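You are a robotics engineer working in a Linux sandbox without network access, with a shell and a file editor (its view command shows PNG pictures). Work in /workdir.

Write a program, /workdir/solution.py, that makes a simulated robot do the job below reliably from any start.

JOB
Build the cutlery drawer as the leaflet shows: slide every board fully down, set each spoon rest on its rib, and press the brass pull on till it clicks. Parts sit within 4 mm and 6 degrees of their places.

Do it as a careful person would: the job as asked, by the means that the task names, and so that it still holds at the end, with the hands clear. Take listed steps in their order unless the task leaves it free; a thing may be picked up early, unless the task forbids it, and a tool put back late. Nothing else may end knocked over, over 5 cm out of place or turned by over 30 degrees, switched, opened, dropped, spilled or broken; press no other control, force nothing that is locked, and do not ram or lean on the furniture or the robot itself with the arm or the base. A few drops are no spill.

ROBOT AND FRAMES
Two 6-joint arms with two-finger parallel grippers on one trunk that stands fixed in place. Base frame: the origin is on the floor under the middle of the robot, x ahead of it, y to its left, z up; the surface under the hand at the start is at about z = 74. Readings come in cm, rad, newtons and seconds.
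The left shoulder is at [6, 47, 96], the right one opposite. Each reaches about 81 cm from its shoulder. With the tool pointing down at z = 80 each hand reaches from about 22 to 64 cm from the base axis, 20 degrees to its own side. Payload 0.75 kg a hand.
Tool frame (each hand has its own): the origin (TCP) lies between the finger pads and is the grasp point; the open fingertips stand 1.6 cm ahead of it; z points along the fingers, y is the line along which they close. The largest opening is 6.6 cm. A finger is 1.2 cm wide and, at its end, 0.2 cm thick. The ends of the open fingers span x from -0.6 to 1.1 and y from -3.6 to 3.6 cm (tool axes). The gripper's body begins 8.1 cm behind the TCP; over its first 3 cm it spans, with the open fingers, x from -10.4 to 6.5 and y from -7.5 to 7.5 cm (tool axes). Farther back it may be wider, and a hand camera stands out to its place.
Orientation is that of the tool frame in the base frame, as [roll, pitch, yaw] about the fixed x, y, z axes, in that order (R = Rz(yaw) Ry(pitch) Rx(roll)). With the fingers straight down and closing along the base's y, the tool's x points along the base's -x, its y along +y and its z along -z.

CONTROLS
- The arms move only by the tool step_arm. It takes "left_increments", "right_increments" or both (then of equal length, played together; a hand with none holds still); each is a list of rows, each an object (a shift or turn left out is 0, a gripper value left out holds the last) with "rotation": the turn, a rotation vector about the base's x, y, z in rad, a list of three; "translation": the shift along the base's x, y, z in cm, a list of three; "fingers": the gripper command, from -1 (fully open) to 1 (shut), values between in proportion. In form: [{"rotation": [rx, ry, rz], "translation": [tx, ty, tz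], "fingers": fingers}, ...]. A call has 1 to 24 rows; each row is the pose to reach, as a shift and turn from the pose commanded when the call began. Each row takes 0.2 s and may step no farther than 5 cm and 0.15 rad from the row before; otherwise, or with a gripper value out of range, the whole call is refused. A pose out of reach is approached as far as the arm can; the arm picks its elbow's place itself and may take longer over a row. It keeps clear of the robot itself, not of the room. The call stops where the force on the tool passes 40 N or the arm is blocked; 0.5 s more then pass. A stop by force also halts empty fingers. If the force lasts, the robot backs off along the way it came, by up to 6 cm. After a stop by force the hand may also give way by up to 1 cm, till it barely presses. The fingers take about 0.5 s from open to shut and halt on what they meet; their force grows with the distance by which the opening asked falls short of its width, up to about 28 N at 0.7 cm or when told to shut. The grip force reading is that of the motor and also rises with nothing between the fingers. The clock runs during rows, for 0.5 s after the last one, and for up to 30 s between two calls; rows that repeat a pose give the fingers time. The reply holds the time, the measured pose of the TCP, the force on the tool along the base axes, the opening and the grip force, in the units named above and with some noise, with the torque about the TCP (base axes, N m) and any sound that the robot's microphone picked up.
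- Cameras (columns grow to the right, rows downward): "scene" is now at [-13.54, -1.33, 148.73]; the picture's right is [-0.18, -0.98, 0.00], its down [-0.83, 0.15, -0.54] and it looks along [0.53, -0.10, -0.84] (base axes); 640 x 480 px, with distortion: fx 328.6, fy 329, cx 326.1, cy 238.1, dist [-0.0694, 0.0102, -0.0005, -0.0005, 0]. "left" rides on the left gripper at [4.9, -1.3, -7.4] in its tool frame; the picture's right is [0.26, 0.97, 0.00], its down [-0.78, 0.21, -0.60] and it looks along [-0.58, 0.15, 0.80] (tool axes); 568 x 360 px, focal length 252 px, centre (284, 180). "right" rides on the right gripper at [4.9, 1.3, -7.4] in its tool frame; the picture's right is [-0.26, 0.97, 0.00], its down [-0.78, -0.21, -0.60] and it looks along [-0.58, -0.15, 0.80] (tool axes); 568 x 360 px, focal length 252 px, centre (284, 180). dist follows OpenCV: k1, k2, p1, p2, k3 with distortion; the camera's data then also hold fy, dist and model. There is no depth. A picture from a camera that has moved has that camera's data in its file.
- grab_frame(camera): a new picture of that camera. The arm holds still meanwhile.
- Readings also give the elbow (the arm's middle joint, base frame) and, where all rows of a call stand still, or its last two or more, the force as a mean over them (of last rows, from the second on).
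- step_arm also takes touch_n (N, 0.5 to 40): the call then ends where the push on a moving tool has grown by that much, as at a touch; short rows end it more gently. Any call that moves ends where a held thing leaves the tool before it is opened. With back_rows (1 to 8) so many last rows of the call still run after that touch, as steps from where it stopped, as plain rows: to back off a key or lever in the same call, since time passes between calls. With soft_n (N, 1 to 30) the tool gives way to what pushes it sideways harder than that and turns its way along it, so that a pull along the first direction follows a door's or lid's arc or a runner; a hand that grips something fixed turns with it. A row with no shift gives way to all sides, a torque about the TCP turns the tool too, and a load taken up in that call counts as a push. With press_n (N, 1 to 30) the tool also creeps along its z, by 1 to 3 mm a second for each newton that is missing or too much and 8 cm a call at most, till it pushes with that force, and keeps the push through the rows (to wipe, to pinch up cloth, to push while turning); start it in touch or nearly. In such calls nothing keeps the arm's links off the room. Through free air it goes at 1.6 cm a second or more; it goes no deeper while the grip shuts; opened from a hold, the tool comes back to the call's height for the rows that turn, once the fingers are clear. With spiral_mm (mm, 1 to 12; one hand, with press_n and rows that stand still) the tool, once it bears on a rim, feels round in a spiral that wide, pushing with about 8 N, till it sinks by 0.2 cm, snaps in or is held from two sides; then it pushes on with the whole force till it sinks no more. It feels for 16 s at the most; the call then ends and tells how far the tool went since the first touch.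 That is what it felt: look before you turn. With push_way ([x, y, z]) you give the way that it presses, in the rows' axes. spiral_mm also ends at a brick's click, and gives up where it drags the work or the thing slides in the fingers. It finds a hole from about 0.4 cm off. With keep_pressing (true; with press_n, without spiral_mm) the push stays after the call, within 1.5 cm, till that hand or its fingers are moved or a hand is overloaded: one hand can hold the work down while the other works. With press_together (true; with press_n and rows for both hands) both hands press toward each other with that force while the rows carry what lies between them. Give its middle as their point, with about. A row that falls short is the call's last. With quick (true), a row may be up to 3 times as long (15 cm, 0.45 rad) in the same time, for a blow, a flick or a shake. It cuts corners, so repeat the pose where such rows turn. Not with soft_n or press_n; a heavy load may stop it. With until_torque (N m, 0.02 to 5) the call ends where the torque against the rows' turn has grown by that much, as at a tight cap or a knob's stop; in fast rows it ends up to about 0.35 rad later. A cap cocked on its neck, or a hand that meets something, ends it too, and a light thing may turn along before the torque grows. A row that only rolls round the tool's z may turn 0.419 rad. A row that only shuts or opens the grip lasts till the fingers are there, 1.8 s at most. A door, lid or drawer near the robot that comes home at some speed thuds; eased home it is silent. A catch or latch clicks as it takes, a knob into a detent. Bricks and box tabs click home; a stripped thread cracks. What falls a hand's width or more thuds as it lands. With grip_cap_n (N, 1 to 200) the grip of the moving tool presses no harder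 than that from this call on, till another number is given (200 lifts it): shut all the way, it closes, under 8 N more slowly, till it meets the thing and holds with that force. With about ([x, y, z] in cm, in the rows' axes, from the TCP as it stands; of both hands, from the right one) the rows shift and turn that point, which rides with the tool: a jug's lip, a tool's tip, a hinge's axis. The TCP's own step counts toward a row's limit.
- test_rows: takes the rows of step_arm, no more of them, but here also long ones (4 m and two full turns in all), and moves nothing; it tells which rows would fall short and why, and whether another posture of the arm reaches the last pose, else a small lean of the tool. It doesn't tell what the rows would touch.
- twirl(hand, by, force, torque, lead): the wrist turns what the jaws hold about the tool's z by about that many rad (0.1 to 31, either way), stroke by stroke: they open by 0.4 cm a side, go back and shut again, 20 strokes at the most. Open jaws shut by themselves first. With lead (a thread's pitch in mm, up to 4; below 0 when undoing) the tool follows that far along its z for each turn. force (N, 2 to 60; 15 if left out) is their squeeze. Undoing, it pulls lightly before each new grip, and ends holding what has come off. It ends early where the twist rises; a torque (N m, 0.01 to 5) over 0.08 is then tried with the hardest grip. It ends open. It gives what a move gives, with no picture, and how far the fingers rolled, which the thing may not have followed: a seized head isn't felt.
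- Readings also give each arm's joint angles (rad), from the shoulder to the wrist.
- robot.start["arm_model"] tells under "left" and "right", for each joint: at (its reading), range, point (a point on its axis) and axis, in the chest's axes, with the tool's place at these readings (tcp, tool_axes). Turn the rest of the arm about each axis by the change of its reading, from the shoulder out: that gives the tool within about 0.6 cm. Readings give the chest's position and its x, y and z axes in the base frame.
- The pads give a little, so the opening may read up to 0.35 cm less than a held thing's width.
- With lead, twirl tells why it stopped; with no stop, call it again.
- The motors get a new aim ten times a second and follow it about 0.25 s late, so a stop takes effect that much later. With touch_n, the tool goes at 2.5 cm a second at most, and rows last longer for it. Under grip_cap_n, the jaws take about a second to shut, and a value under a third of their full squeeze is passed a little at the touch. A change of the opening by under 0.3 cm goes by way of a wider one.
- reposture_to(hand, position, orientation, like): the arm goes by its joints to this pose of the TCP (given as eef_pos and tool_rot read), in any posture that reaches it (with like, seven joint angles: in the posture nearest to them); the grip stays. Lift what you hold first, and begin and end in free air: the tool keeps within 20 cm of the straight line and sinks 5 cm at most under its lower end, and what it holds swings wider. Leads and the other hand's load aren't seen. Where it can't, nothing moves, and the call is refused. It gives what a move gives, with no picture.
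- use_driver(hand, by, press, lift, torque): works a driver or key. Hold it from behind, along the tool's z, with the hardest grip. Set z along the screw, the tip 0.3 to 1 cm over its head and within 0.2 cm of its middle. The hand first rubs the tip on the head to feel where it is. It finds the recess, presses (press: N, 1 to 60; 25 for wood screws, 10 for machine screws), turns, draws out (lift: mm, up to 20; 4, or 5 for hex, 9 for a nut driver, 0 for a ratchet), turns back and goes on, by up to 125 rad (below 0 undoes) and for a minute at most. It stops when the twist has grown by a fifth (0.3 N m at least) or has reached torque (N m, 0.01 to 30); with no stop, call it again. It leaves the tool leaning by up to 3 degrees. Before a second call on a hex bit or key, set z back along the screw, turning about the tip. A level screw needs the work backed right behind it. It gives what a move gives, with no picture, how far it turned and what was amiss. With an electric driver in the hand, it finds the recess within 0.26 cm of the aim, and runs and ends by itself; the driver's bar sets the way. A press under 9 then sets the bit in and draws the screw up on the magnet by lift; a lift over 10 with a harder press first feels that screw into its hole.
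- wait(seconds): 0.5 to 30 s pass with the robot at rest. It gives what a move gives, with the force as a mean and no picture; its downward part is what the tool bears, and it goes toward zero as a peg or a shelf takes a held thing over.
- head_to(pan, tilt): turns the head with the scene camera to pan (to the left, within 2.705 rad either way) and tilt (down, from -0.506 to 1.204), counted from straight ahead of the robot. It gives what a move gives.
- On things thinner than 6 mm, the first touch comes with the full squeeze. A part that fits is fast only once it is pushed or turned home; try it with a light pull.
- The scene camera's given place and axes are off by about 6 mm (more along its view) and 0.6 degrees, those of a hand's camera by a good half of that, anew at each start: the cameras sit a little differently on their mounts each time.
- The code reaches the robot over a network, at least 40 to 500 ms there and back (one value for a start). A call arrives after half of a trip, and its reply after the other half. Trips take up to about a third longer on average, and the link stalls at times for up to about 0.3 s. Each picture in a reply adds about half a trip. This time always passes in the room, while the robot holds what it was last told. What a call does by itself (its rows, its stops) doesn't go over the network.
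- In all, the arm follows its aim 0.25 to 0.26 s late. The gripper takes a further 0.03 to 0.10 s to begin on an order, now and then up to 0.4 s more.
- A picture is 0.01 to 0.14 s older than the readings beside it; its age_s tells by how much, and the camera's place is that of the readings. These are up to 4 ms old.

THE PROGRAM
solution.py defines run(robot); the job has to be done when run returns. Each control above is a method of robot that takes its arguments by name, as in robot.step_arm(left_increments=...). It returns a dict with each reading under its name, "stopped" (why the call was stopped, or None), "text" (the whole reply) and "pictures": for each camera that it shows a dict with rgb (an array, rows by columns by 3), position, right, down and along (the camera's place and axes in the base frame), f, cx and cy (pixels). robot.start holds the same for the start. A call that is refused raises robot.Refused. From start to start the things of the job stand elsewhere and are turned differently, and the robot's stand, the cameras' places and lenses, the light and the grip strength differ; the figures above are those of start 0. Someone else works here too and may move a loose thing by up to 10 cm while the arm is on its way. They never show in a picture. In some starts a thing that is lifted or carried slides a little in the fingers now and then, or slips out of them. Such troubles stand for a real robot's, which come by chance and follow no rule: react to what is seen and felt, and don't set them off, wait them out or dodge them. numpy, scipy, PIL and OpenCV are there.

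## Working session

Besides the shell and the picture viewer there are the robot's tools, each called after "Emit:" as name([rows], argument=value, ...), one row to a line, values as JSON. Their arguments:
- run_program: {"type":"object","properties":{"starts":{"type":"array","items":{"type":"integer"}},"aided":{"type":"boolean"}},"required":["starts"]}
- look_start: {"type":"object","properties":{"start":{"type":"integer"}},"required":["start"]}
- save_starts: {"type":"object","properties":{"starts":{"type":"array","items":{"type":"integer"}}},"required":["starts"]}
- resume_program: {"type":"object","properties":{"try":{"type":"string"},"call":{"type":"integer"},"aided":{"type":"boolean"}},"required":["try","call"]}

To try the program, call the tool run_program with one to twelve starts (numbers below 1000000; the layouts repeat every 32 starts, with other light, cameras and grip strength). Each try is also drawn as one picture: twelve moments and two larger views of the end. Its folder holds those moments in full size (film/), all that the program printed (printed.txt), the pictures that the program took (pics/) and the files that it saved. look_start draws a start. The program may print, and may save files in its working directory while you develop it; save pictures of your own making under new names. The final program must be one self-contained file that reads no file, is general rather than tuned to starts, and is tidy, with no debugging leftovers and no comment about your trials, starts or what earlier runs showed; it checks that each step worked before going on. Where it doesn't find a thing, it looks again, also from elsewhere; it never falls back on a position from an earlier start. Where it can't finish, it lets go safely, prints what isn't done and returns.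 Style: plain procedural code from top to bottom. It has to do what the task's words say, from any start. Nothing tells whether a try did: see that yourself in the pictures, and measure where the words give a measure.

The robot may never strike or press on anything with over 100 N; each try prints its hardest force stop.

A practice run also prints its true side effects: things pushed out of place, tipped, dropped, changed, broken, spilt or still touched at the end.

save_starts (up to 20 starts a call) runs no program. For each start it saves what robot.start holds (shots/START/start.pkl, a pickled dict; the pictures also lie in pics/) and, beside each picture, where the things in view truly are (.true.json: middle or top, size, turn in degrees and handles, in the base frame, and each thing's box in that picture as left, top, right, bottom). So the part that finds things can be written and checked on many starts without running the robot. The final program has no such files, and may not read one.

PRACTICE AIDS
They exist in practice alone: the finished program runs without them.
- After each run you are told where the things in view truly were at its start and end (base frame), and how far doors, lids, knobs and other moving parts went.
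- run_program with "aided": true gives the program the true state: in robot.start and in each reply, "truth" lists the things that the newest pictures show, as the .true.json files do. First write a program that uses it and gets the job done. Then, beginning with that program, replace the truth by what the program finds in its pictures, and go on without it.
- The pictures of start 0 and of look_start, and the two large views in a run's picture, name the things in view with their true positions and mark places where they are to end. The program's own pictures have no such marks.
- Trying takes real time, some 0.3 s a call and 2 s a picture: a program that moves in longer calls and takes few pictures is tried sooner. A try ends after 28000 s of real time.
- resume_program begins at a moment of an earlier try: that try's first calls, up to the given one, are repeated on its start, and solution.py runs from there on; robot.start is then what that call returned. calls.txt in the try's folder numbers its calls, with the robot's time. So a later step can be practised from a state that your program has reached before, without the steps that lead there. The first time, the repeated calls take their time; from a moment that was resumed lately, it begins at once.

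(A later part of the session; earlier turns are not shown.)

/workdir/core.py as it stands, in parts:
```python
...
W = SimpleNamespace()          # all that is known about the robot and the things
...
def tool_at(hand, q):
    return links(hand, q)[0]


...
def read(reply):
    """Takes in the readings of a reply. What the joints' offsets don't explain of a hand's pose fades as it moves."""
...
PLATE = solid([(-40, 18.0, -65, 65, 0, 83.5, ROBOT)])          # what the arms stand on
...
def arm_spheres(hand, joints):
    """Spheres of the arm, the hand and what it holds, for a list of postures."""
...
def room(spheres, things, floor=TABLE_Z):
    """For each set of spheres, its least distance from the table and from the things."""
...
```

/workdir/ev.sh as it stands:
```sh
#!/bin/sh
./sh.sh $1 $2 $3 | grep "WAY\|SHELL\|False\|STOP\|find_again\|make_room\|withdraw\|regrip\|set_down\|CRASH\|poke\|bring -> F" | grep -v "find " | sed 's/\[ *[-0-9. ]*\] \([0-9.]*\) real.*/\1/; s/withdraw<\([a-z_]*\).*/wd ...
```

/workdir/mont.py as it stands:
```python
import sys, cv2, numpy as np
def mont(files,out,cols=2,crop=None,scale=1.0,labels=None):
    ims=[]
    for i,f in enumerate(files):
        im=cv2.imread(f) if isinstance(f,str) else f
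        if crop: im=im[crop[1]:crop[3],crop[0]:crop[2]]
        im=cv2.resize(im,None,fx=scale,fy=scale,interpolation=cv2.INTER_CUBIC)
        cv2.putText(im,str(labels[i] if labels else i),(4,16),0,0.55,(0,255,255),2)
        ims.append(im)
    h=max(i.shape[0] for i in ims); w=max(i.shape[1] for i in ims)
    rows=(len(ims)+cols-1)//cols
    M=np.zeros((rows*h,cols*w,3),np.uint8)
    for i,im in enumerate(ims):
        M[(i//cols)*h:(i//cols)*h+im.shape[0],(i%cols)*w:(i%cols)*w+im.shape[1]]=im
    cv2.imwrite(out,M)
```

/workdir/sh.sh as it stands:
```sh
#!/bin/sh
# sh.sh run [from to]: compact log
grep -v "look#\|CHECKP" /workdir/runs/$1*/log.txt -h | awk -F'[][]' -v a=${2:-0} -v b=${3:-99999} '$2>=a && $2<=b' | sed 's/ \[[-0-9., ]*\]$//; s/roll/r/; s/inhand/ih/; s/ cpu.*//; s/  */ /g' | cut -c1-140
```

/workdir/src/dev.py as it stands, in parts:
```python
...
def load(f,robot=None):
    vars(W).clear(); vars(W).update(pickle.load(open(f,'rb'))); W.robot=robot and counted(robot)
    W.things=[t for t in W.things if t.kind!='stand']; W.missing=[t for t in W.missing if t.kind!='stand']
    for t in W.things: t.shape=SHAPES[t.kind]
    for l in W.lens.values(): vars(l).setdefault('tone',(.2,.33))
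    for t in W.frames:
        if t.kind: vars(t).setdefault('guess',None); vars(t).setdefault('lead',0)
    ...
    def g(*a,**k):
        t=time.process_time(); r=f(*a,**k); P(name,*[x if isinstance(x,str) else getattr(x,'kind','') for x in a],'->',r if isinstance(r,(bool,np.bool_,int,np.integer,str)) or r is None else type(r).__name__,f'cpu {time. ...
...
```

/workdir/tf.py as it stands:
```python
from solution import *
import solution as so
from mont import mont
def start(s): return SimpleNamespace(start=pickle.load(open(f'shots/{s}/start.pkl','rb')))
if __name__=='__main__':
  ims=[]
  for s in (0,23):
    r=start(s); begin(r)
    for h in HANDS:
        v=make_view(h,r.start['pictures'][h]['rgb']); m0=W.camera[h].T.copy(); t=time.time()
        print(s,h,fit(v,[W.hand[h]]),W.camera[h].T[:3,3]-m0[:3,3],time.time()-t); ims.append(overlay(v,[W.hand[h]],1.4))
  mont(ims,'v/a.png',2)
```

```bash
cd /workdir; cp -r src src_ctx9b; for s in 173 186; do echo == $s; ./ev.sh 034_start$s; done; ./sh.sh 034_start173 | grep -v "^\[[0-9]*\]  *[a-z_]*<" | tail -45
```

```text
== 173
[209] find_again spoon rest:True;[219] WAY end board left 0 6.9;[390] SHELL [43. -4.] 158 goal [43. -4.] 158;[396] WAY end board left 1 6.9;[491] WAY long divider left 0 6.5;[592] WAY long divider left 1 6.3;[778] SHELL [34. -7.] -87 goal [34. -7.] -87;[786] WAY long divider left 2 6.4;[911] WAY cross divider right 0 6.8;[1080] SHELL [ 41. -10.] -23 goal [ 41. -10.] -23;[1086] WAY cross divider right 1 5.4;[1197] WAY spoon rest right 0 7.0;[1316] WAY spoon rest right 1 7.0;[1428] WAY spoon rest right 2 7.0;[1541] WAY spoon rest right 3 6.2;[1550] STOP None ["right hand out of reach, approached as fa;[1552] STOP None ["right hand out of reach, approached as fa;[1552] STOP None ["right hand out of reach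, approached as fa;[1554] STOP None ["right hand out of reach, approached as fa;[1555] STOP None ["right hand out of reach, approached as fa;[1556] STOP None ["right hand out of reach, approached as fa;[1563] pick:False;[1584] find_again spoon rest:True;[1584] WAY spoon rest right 3 6.1;[1603] STOP None ["right hand out of reach, approached as fa;[1605] STOP None ["right hand out of reach, approached as fa;[1606] STOP None ["right hand out of reach, approached as fa;[1607] STOP None ["right hand out of reach, approached as fa;[1608] STOP None ["right hand out of reach, approached as fa;[1610] STOP None ["right hand out of reach, approached as fa;[1616] pick:False;[1634] find_again spoon rest:True;[1634] WAY spoon rest right 3 6.6;[1641] STOP None ["right hand out of reach, approached as fa;[1643] STOP None ["right hand out of reach, approached as fa;[1644] STOP None ["right hand out of reach, approached as fa;[1645] STOP None ["right hand out of reach, approached as fa;[1647] STOP None ["right hand out of reach, approached as fa;[1648] STOP None ["right hand out of reach, approached as fa;[1654] pick:False;[1672] find_again spoon rest:True;[1672] WAY spoon rest right 3 5.6;[1686] STOP None ["right hand out of reach, approached as fa;[1688] STOP None ["right hand out of reach, approached as fa;[1689] STOP None ["right hand out of reach, approached as fa;[1690] STOP None ["right hand out of reach, approached as fa;[1691] STOP None ["right hand out of reach, approached as fa;[1692] STOP None ["right hand out of reach, approached as fa;[1699] pick:False;[1718] find_again spoon rest:True;[1718] WAY spoon rest right 3 7.6;[1733] STOP None ["right hand out of reach, approached as fa;[1735] STOP None ["right hand out of reach, approached as fa;[1736] STOP None ["right hand out of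 reach, approached as fa;[1737] STOP None ["right hand out of reach, approached as fa;[1738] STOP None ["right hand out of reach, approached as fa;[1739] STOP None ["right hand out of reach, approached as fa;[1746] pick:False;[1764] find_again spoon rest:True;[1764] WAY spoon rest right 3 6.6;[1771] STOP None ["right hand out of reach, approached as fa;[1773] STOP None ["right hand out of reach, approached as fa;[1774] STOP None ["right hand out of reach, approached as fa;[1775] STOP None ["right hand out of reach, approached as fa;[1777] STOP None ["right hand out of reach, approached as fa;[1778] STOP None ["right hand out of reach, approached as fa;[1785] pick:False;[1807] find_again spoon rest:True;[1807] WAY spoon rest right 3 5.9;[1825] STOP None ["right hand out of reach, approached as fa;[1827] STOP None ["right hand out of reach, approached as fa;[1828] STOP None ["right hand out of reach, approached as fa;[1829] STOP None ["right hand out of reach, approached as fa;[1830] STOP None ["right hand out of reach, approached as fa;[1832] STOP None ["right hand out of reach, approached as fa;[1838] pick:False;[1857] find_again spoon rest:True;[1857] WAY spoon rest right 3 5.6;[1864] STOP None ["right hand out of reach, approached as fa;[1866] STOP None ["right hand out of reach, approached as fa;[1867] STOP None ["right hand out of reach, approached as fa;[1868] STOP None ["right hand out of reach, approached as fa;[1870] STOP None ["right hand out of reach, approached as fa;[1870] STOP None ["right hand out of reach, approached as fa;[1878] pick:False;[1898] find_again spoon rest:True;
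== 186
[163] WAY end board left 1 6.9;[282] SHELL [38. 4.] 177 goal [38. 4.] 177;[334] set_down:True;[377] set_down:True;[453] SHELL [38. -2.] -48 goal [38. -2.] -48;[460] WAY end board left 0 6.9;[520] enter:False;[523] wd;[578] WAY long divider left 1 6.9;[593] STOP stopped in row 8 (left hand): the held thing left;[595] bring:False;[621] find_again long divider:True;[621] WAY long divider left 2 7.3;[722] WAY long divider left 1 6.9;[822] WAY long divider left 0 6.6;[917] WAY cross divider right 0 6.8;[1017] WAY cross divider right 1 6.8;[1116] WAY spoon rest right 1 7.0;[1215] WAY spoon rest right 0 6.7;[1500] slide_shell:False;[1500] SHELL [38. -3.] -51 goal [33. -7.] -88;[1505] WAY spoon rest right 2 6.4;[1717] SHELL [38. -6.] 98 goal [38. -8.] 105;[1723] WAY spoon rest right 3 6.1;[1896] SHELL [44. 0.] 177 goal [44. 0.] 177;[1902] WAY front right 0 7.0;[1919] STOP stopped in row 10 (right hand): the held thing l;[1922] bring:False;[1945] find_again front:True;[1945] clear_the_way:False;[1984] set_down:True;[1984] make_room:True;[1988] clear_the_way:False;[2005] pick:False;[2005] set_aside:False;[2005] make_room:False;[2024] find_again pull:True;[2024] clear_the_way:False;[2068] set_down:True;[2068] make_room:True;[2073] clear_the_way:False;[2117] set_down:True;[2117] make_room:True;[2124] clear_the_way:False;[2162] set_down:True;[2162] make_room:True;[2166] clear_the_way:False;[2180] pick:False;[2180] set_aside:False;[2180] make_room:False;[2194] find_again pull:True;
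[1771] STOP None ["right hand out of reach, approached as far as the arm can: row 2 (row 2: the arm would meet the robot's body; short by 1.
[1773] STOP None ["right hand out of reach, approached as far as the arm can: row 1 (row 1: the arm would meet the robot's body; short by 1.
[1774] STOP None ["right hand out of reach, approached as far as the arm can: row 1 (row 1: the arm would meet the robot's body; short by 1.
[1775] STOP None ["right hand out of reach, approached as far as the arm can: row 1 (row 1: the arm would meet the robot's body; short by 1.
[1777] STOP None ["right hand out of reach, approached as far as the arm can: row 1 (row 1: the arm would meet the robot's body; short by 1.
[1778] STOP None ["right hand out of reach, approached as far as the arm can: row 1 (row 1: the arm would meet the robot's body; short by 1.
[1785] pick -> False
[1785] empty left -> None
[1785] empty right -> None
[1793] find scene spoon rest 0.77/0.12 True [ 24. -49.] -1,0,-0,2°
[1807] find right spoon rest 0.93/0.12 True [ 24. -49.] -1,0,-0,-1°
[1807] inspect spoon rest -> True
[1807] find_again spoon rest -> True
[1807] WAY spoon rest right 3 [ 0. 0. -1. 0. 0. 2.2] 5.9 real 1683
[1825] STOP None ["right hand out of reach, approached as far as the arm can: row 1 (row 1: the arm would meet the robot's body; short by 0.
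[1827] STOP None ["right hand out of reach, approached as far as the arm can: row 1 (row 1: the arm would meet the robot's body; short by 1.
[1828] STOP None ["right hand out of reach, approached as far as the arm can: row 1 (row 1: the arm would meet the robot's body; short by 1.
[1829] STOP None ["right hand out of reach, approached as far as the arm can: row 1 (row 1: the arm would meet the robot's body; short by 1.
[1830] STOP None ["right hand out of reach, approached as far as the arm can: row 1 (row 1: the arm would meet the robot's body; short by 1.
[1832] STOP None ["right hand out of reach, approached as far as the arm can: row 1 (row 1: the arm would meet the robot's body; short by 1.
[1838] pick -> False
[1838] empty left -> None
[1838] empty right -> None
[1847] find scene spoon rest 0.76/0.12 True [ 24. -49.] -1,-0,-0,4°
[1857] find right spoon rest 0.86/0.12 True [ 24. -49.] -1,0,-0,-1°
[1857] inspect spoon rest -> True
[1857] find_again spoon rest -> True
[1857] better_shell_path -> tuple
[1857] WAY spoon rest right 3 [ 0. 0. -1. 0. 0. 2.6] 5.6 real 1714
[1864] STOP None ["right hand out of reach, approached as far as the arm can: row 1 (row 1: the arm would meet the robot's body; short by 0.
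[1866] STOP None ["right hand out of reach, approached as far as the arm can: row 1 (row 1: the arm would meet the robot's body; short by 1.
[1867] STOP None ["right hand out of reach, approached as far as the arm can: row 1 (row 1: the arm would meet the robot's body; short by 1.
[1868] STOP None ["right hand out of reach, approached as far as the arm can: row 1 (row 1: the arm would meet the robot's body; short by 1.
[1870] STOP None ["right hand out of reach, approached as far as the arm can: row 1 (row 1: the arm would meet the robot's body; short by 1.
[1870] STOP None ["right hand out of reach, approached as far as the arm can: row 1 (row 1: the arm would meet the robot's body; short by 1.
[1878] pick -> False
[1878] empty left -> None
[1878] empty right -> None
[1886] find scene spoon rest 0.79/0.12 True [ 24. -49.] -1,0,0,1°
[1898] find right spoon rest 0.91/0.12 True [ 24. -49.] -2,0,-0,-1°
[1898] inspect spoon rest -> True
[1898] find_again spoon rest -> True
[1898] empty left -> None
[1898] empty right -> None
[1910] END [('spoon rest', [3]), ('front', [0]), ('pull', [0])]
```

```bash
cd /workdir; grep "WAY spoon rest right 3" runs/034_start173/log.txt; grep STOP runs/034_start173/log.txt | cut -c1-400 | sed -n '1p;2p;6p'; grep -n "PLATE\|MAST" src/*.py | head; cat > t106.py <<'E'
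from tf import *
import glob
L=open('runs/034_start173/log.txt').read().split('\n')
prev=False
for l in L:
    if 'STOP' in l: prev=True
    elif 'look#' in l and prev:
        n=int(l.split('#')[1].split()[0]); load(f'runs/034_start173/look{n:04d}.pkl'); T=tool_at('right',W.q['right'])
        r=[t for t in W.things if t.kind=='spoon rest' and t.seat is None][0]
        sp=arm_spheres('right',[W.q['right']])[0]; g=room(sp[:,None],[(PLATE,np.eye(4))],0)
        print(n,T[:3,3].round(1),'x',T[:3,0].round(2),'z',T[:3,2].round(2),W.q['right'].round(2),g.min().round(1),sp[g.argmin()].round(1)); prev=False
E
python t106.py; grep -h "robot's body" runs/03[34]_*/log.txt | wc -l;  grep -l "robot's body" runs/03[234]_*/log.txt
```

```text
[1541] WAY spoon rest right 3 [ 0.   0.  -1.   0.   0.   2.2] 6.2 real 1487
[1584] WAY spoon rest right 3 [ 0.   0.  -1.   0.   0.   2.2] 6.1 real 1517
[1634] WAY spoon rest right 3 [ 0.   0.  -1.   0.   0.   2.2] 6.6 real 1549
[1672] WAY spoon rest right 3 [ 0.   0.  -1.   0.   0.   2.2] 5.6 real 1580
[1718] WAY spoon rest right 3 [ 0.   0.  -1.   0.   0.   2.2] 7.6 real 1614
[1764] WAY spoon rest right 3 [ 0.   0.  -1.   0.   0.   2.2] 6.6 real 1650
[1807] WAY spoon rest right 3 [ 0.   0.  -1.   0.   0.   2.2] 5.9 real 1683
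[1857] WAY spoon rest right 3 [ 0.   0.  -1.   0.   0.   2.6] 5.6 real 1714
[1550] STOP None ["right hand out of reach, approached as far as the arm can: row 2 (row 2: the arm would meet the robot's body; short by 0.8 cm and 0.0 rad)"]
[1552] STOP None ["right hand out of reach, approached as far as the arm can: row 1 (row 1: the arm would meet the robot's body; short by 0.7 cm and 0.017 rad)"]
[1556] STOP None ["right hand out of reach, approached as far as the arm can: row 1 (row 1: the arm would meet the robot's body; short by 0.7 cm and 0.017 rad)"]
src/d_vision.py:3:PLATE = solid([(-40, 18.0, -65, 65, 0, 83.5, ROBOT)])          # what the arms stand on
src/d_vision.py:4:MAST = solid([(-35, -8, -10, 10, 83.5, 170, ROBOT)])
src/d_vision.py:29:    every = [(thing, thing.shape, place(thing)) for thing in W.things] + [(None, PLATE, np.eye(4))]
src/f_motion.py:38:    return [(thing.shape, place(thing)) for thing in standing] + [(PLATE, np.eye(4)), (MAST, np.eye(4))]
665 [ 24.5 -49.   81.4] x [ 0.92 -0.39  0.  ] z [ 0.01  0.01 -1.  ] [-0.12 -0.13  2.69  0.03  0.57 -2.89] 3.3 [ 22.  -52.   84.9   1. ]
675 [ 36.8 -50.1 111.5] x [-0.97  0.11 -0.22] z [ 0.22 -0.02 -0.98] [-0.1  -0.3   1.72  0.    1.5   0.01] 12.6 [  5.5 -47.  100.6   4.5]
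690 [ 24.1 -48.9  81.5] x [ 0.92 -0.4  -0.01] z [-0.    0.01 -1.  ] [-0.11 -0.14  2.7   0.02  0.59 -2.86] 3.0 [ 21.6 -51.8  85.    1. ]
700 [ 36.9 -50.  111.4] x [-0.97  0.11 -0.22] z [ 0.22 -0.02 -0.98] [-0.1  -0.3   1.72  0.    1.5   0.01] 12.6 [  5.5 -47.  100.6   4.5]
710 [ 24.2 -49.   81.6] x [ 0.92 -0.39 -0.  ] z [ 0.    0.01 -1.  ] [-0.12 -0.14  2.7   0.02  0.59 -2.87] 3.1 [ 21.7 -52.   85.2   1. ]
720 [ 36.8 -50.1 111.5] x [-0.97  0.1  -0.22] z [ 0.22 -0.02 -0.98] [-0.1  -0.3   1.72  0.    1.5   0.  ] 12.6 [  5.5 -47.  100.6   4.5]
732 [ 24.2 -49.1  81.5] x [ 0.92 -0.39 -0.01] z [-0.    0.01 -1.  ] [-0.12 -0.13  2.69  0.01  0.59 -2.87] 3.1 [ 21.8 -52.   85.1   1. ]
742 [ 36.9 -49.9 111.7] x [-0.97  0.1  -0.22] z [ 0.22 -0.02 -0.97] [-0.1  -0.3   1.71  0.01  1.5   0.  ] 12.6 [  5.6 -47.  100.6   4.5]
755 [ 24.  -49.   81.6] x [ 0.92 -0.39 -0.  ] z [-0.    0.01 -1.  ] [-0.12 -0.15  2.7   0.02  0.59 -2.87] 2.9 [ 21.5 -52.   85.2   1. ]
765 [ 36.9 -49.9 111.4] x [-0.97  0.1  -0.22] z [ 0.22 -0.01 -0.98] [-0.1  -0.3   1.72  0.01  1.5  -0.  ] 12.6 [  5.6 -47.  100.6   4.5]
775 [ 24.  -49.   81.5] x [ 0.92 -0.4  -0.01] z [-0.    0.01 -1.  ] [-0.12 -0.14  2.7   0.02  0.59 -2.87] 2.9 [ 21.6 -52.   85.1   1. ]
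785 [ 36.9 -49.9 111.7] x [-0.97  0.1  -0.23] z [ 0.23 -0.02 -0.97] [-0.1  -0.3   1.71  0.    1.5   0.01] 12.6 [  5.5 -47.  100.6   4.5]
800 [ 24.  -48.9  81.6] x [ 0.92 -0.4  -0.01] z [-0.    0.01 -1.  ] [-0.12 -0.15  2.7   0.02  0.59 -2.88] 2.9 [ 21.6 -51.9  85.2   1. ]
810 [ 36.9 -50.2 111.7] x [-0.97  0.11 -0.23] z [ 0.23 -0.02 -0.97] [-0.1  -0.3   1.71  0.    1.5   0.01] 12.6 [  5.5 -47.  100.6   4.5]
820 [ 23.9 -48.9  81.6] x [ 0.92 -0.4  -0.  ] z [ 0.    0.01 -1.  ] [-0.12 -0.15  2.7   0.02  0.59 -2.88] 2.9 [ 21.5 -51.9  85.2   1. ]
830 [ 36.8 -50.1 111.4] x [-0.97  0.1  -0.22] z [ 0.22 -0.02 -0.98] [-0.1  -0.3   1.72  0.01  1.5  -0.  ] 12.6 [  5.5 -47.  100.6   4.5]
53
runs/032_start114/log.txt
runs/032_start119/log.txt
runs/033_start133/log.txt
runs/034_start173/log.txt
runs/034_start191/log.txt
```

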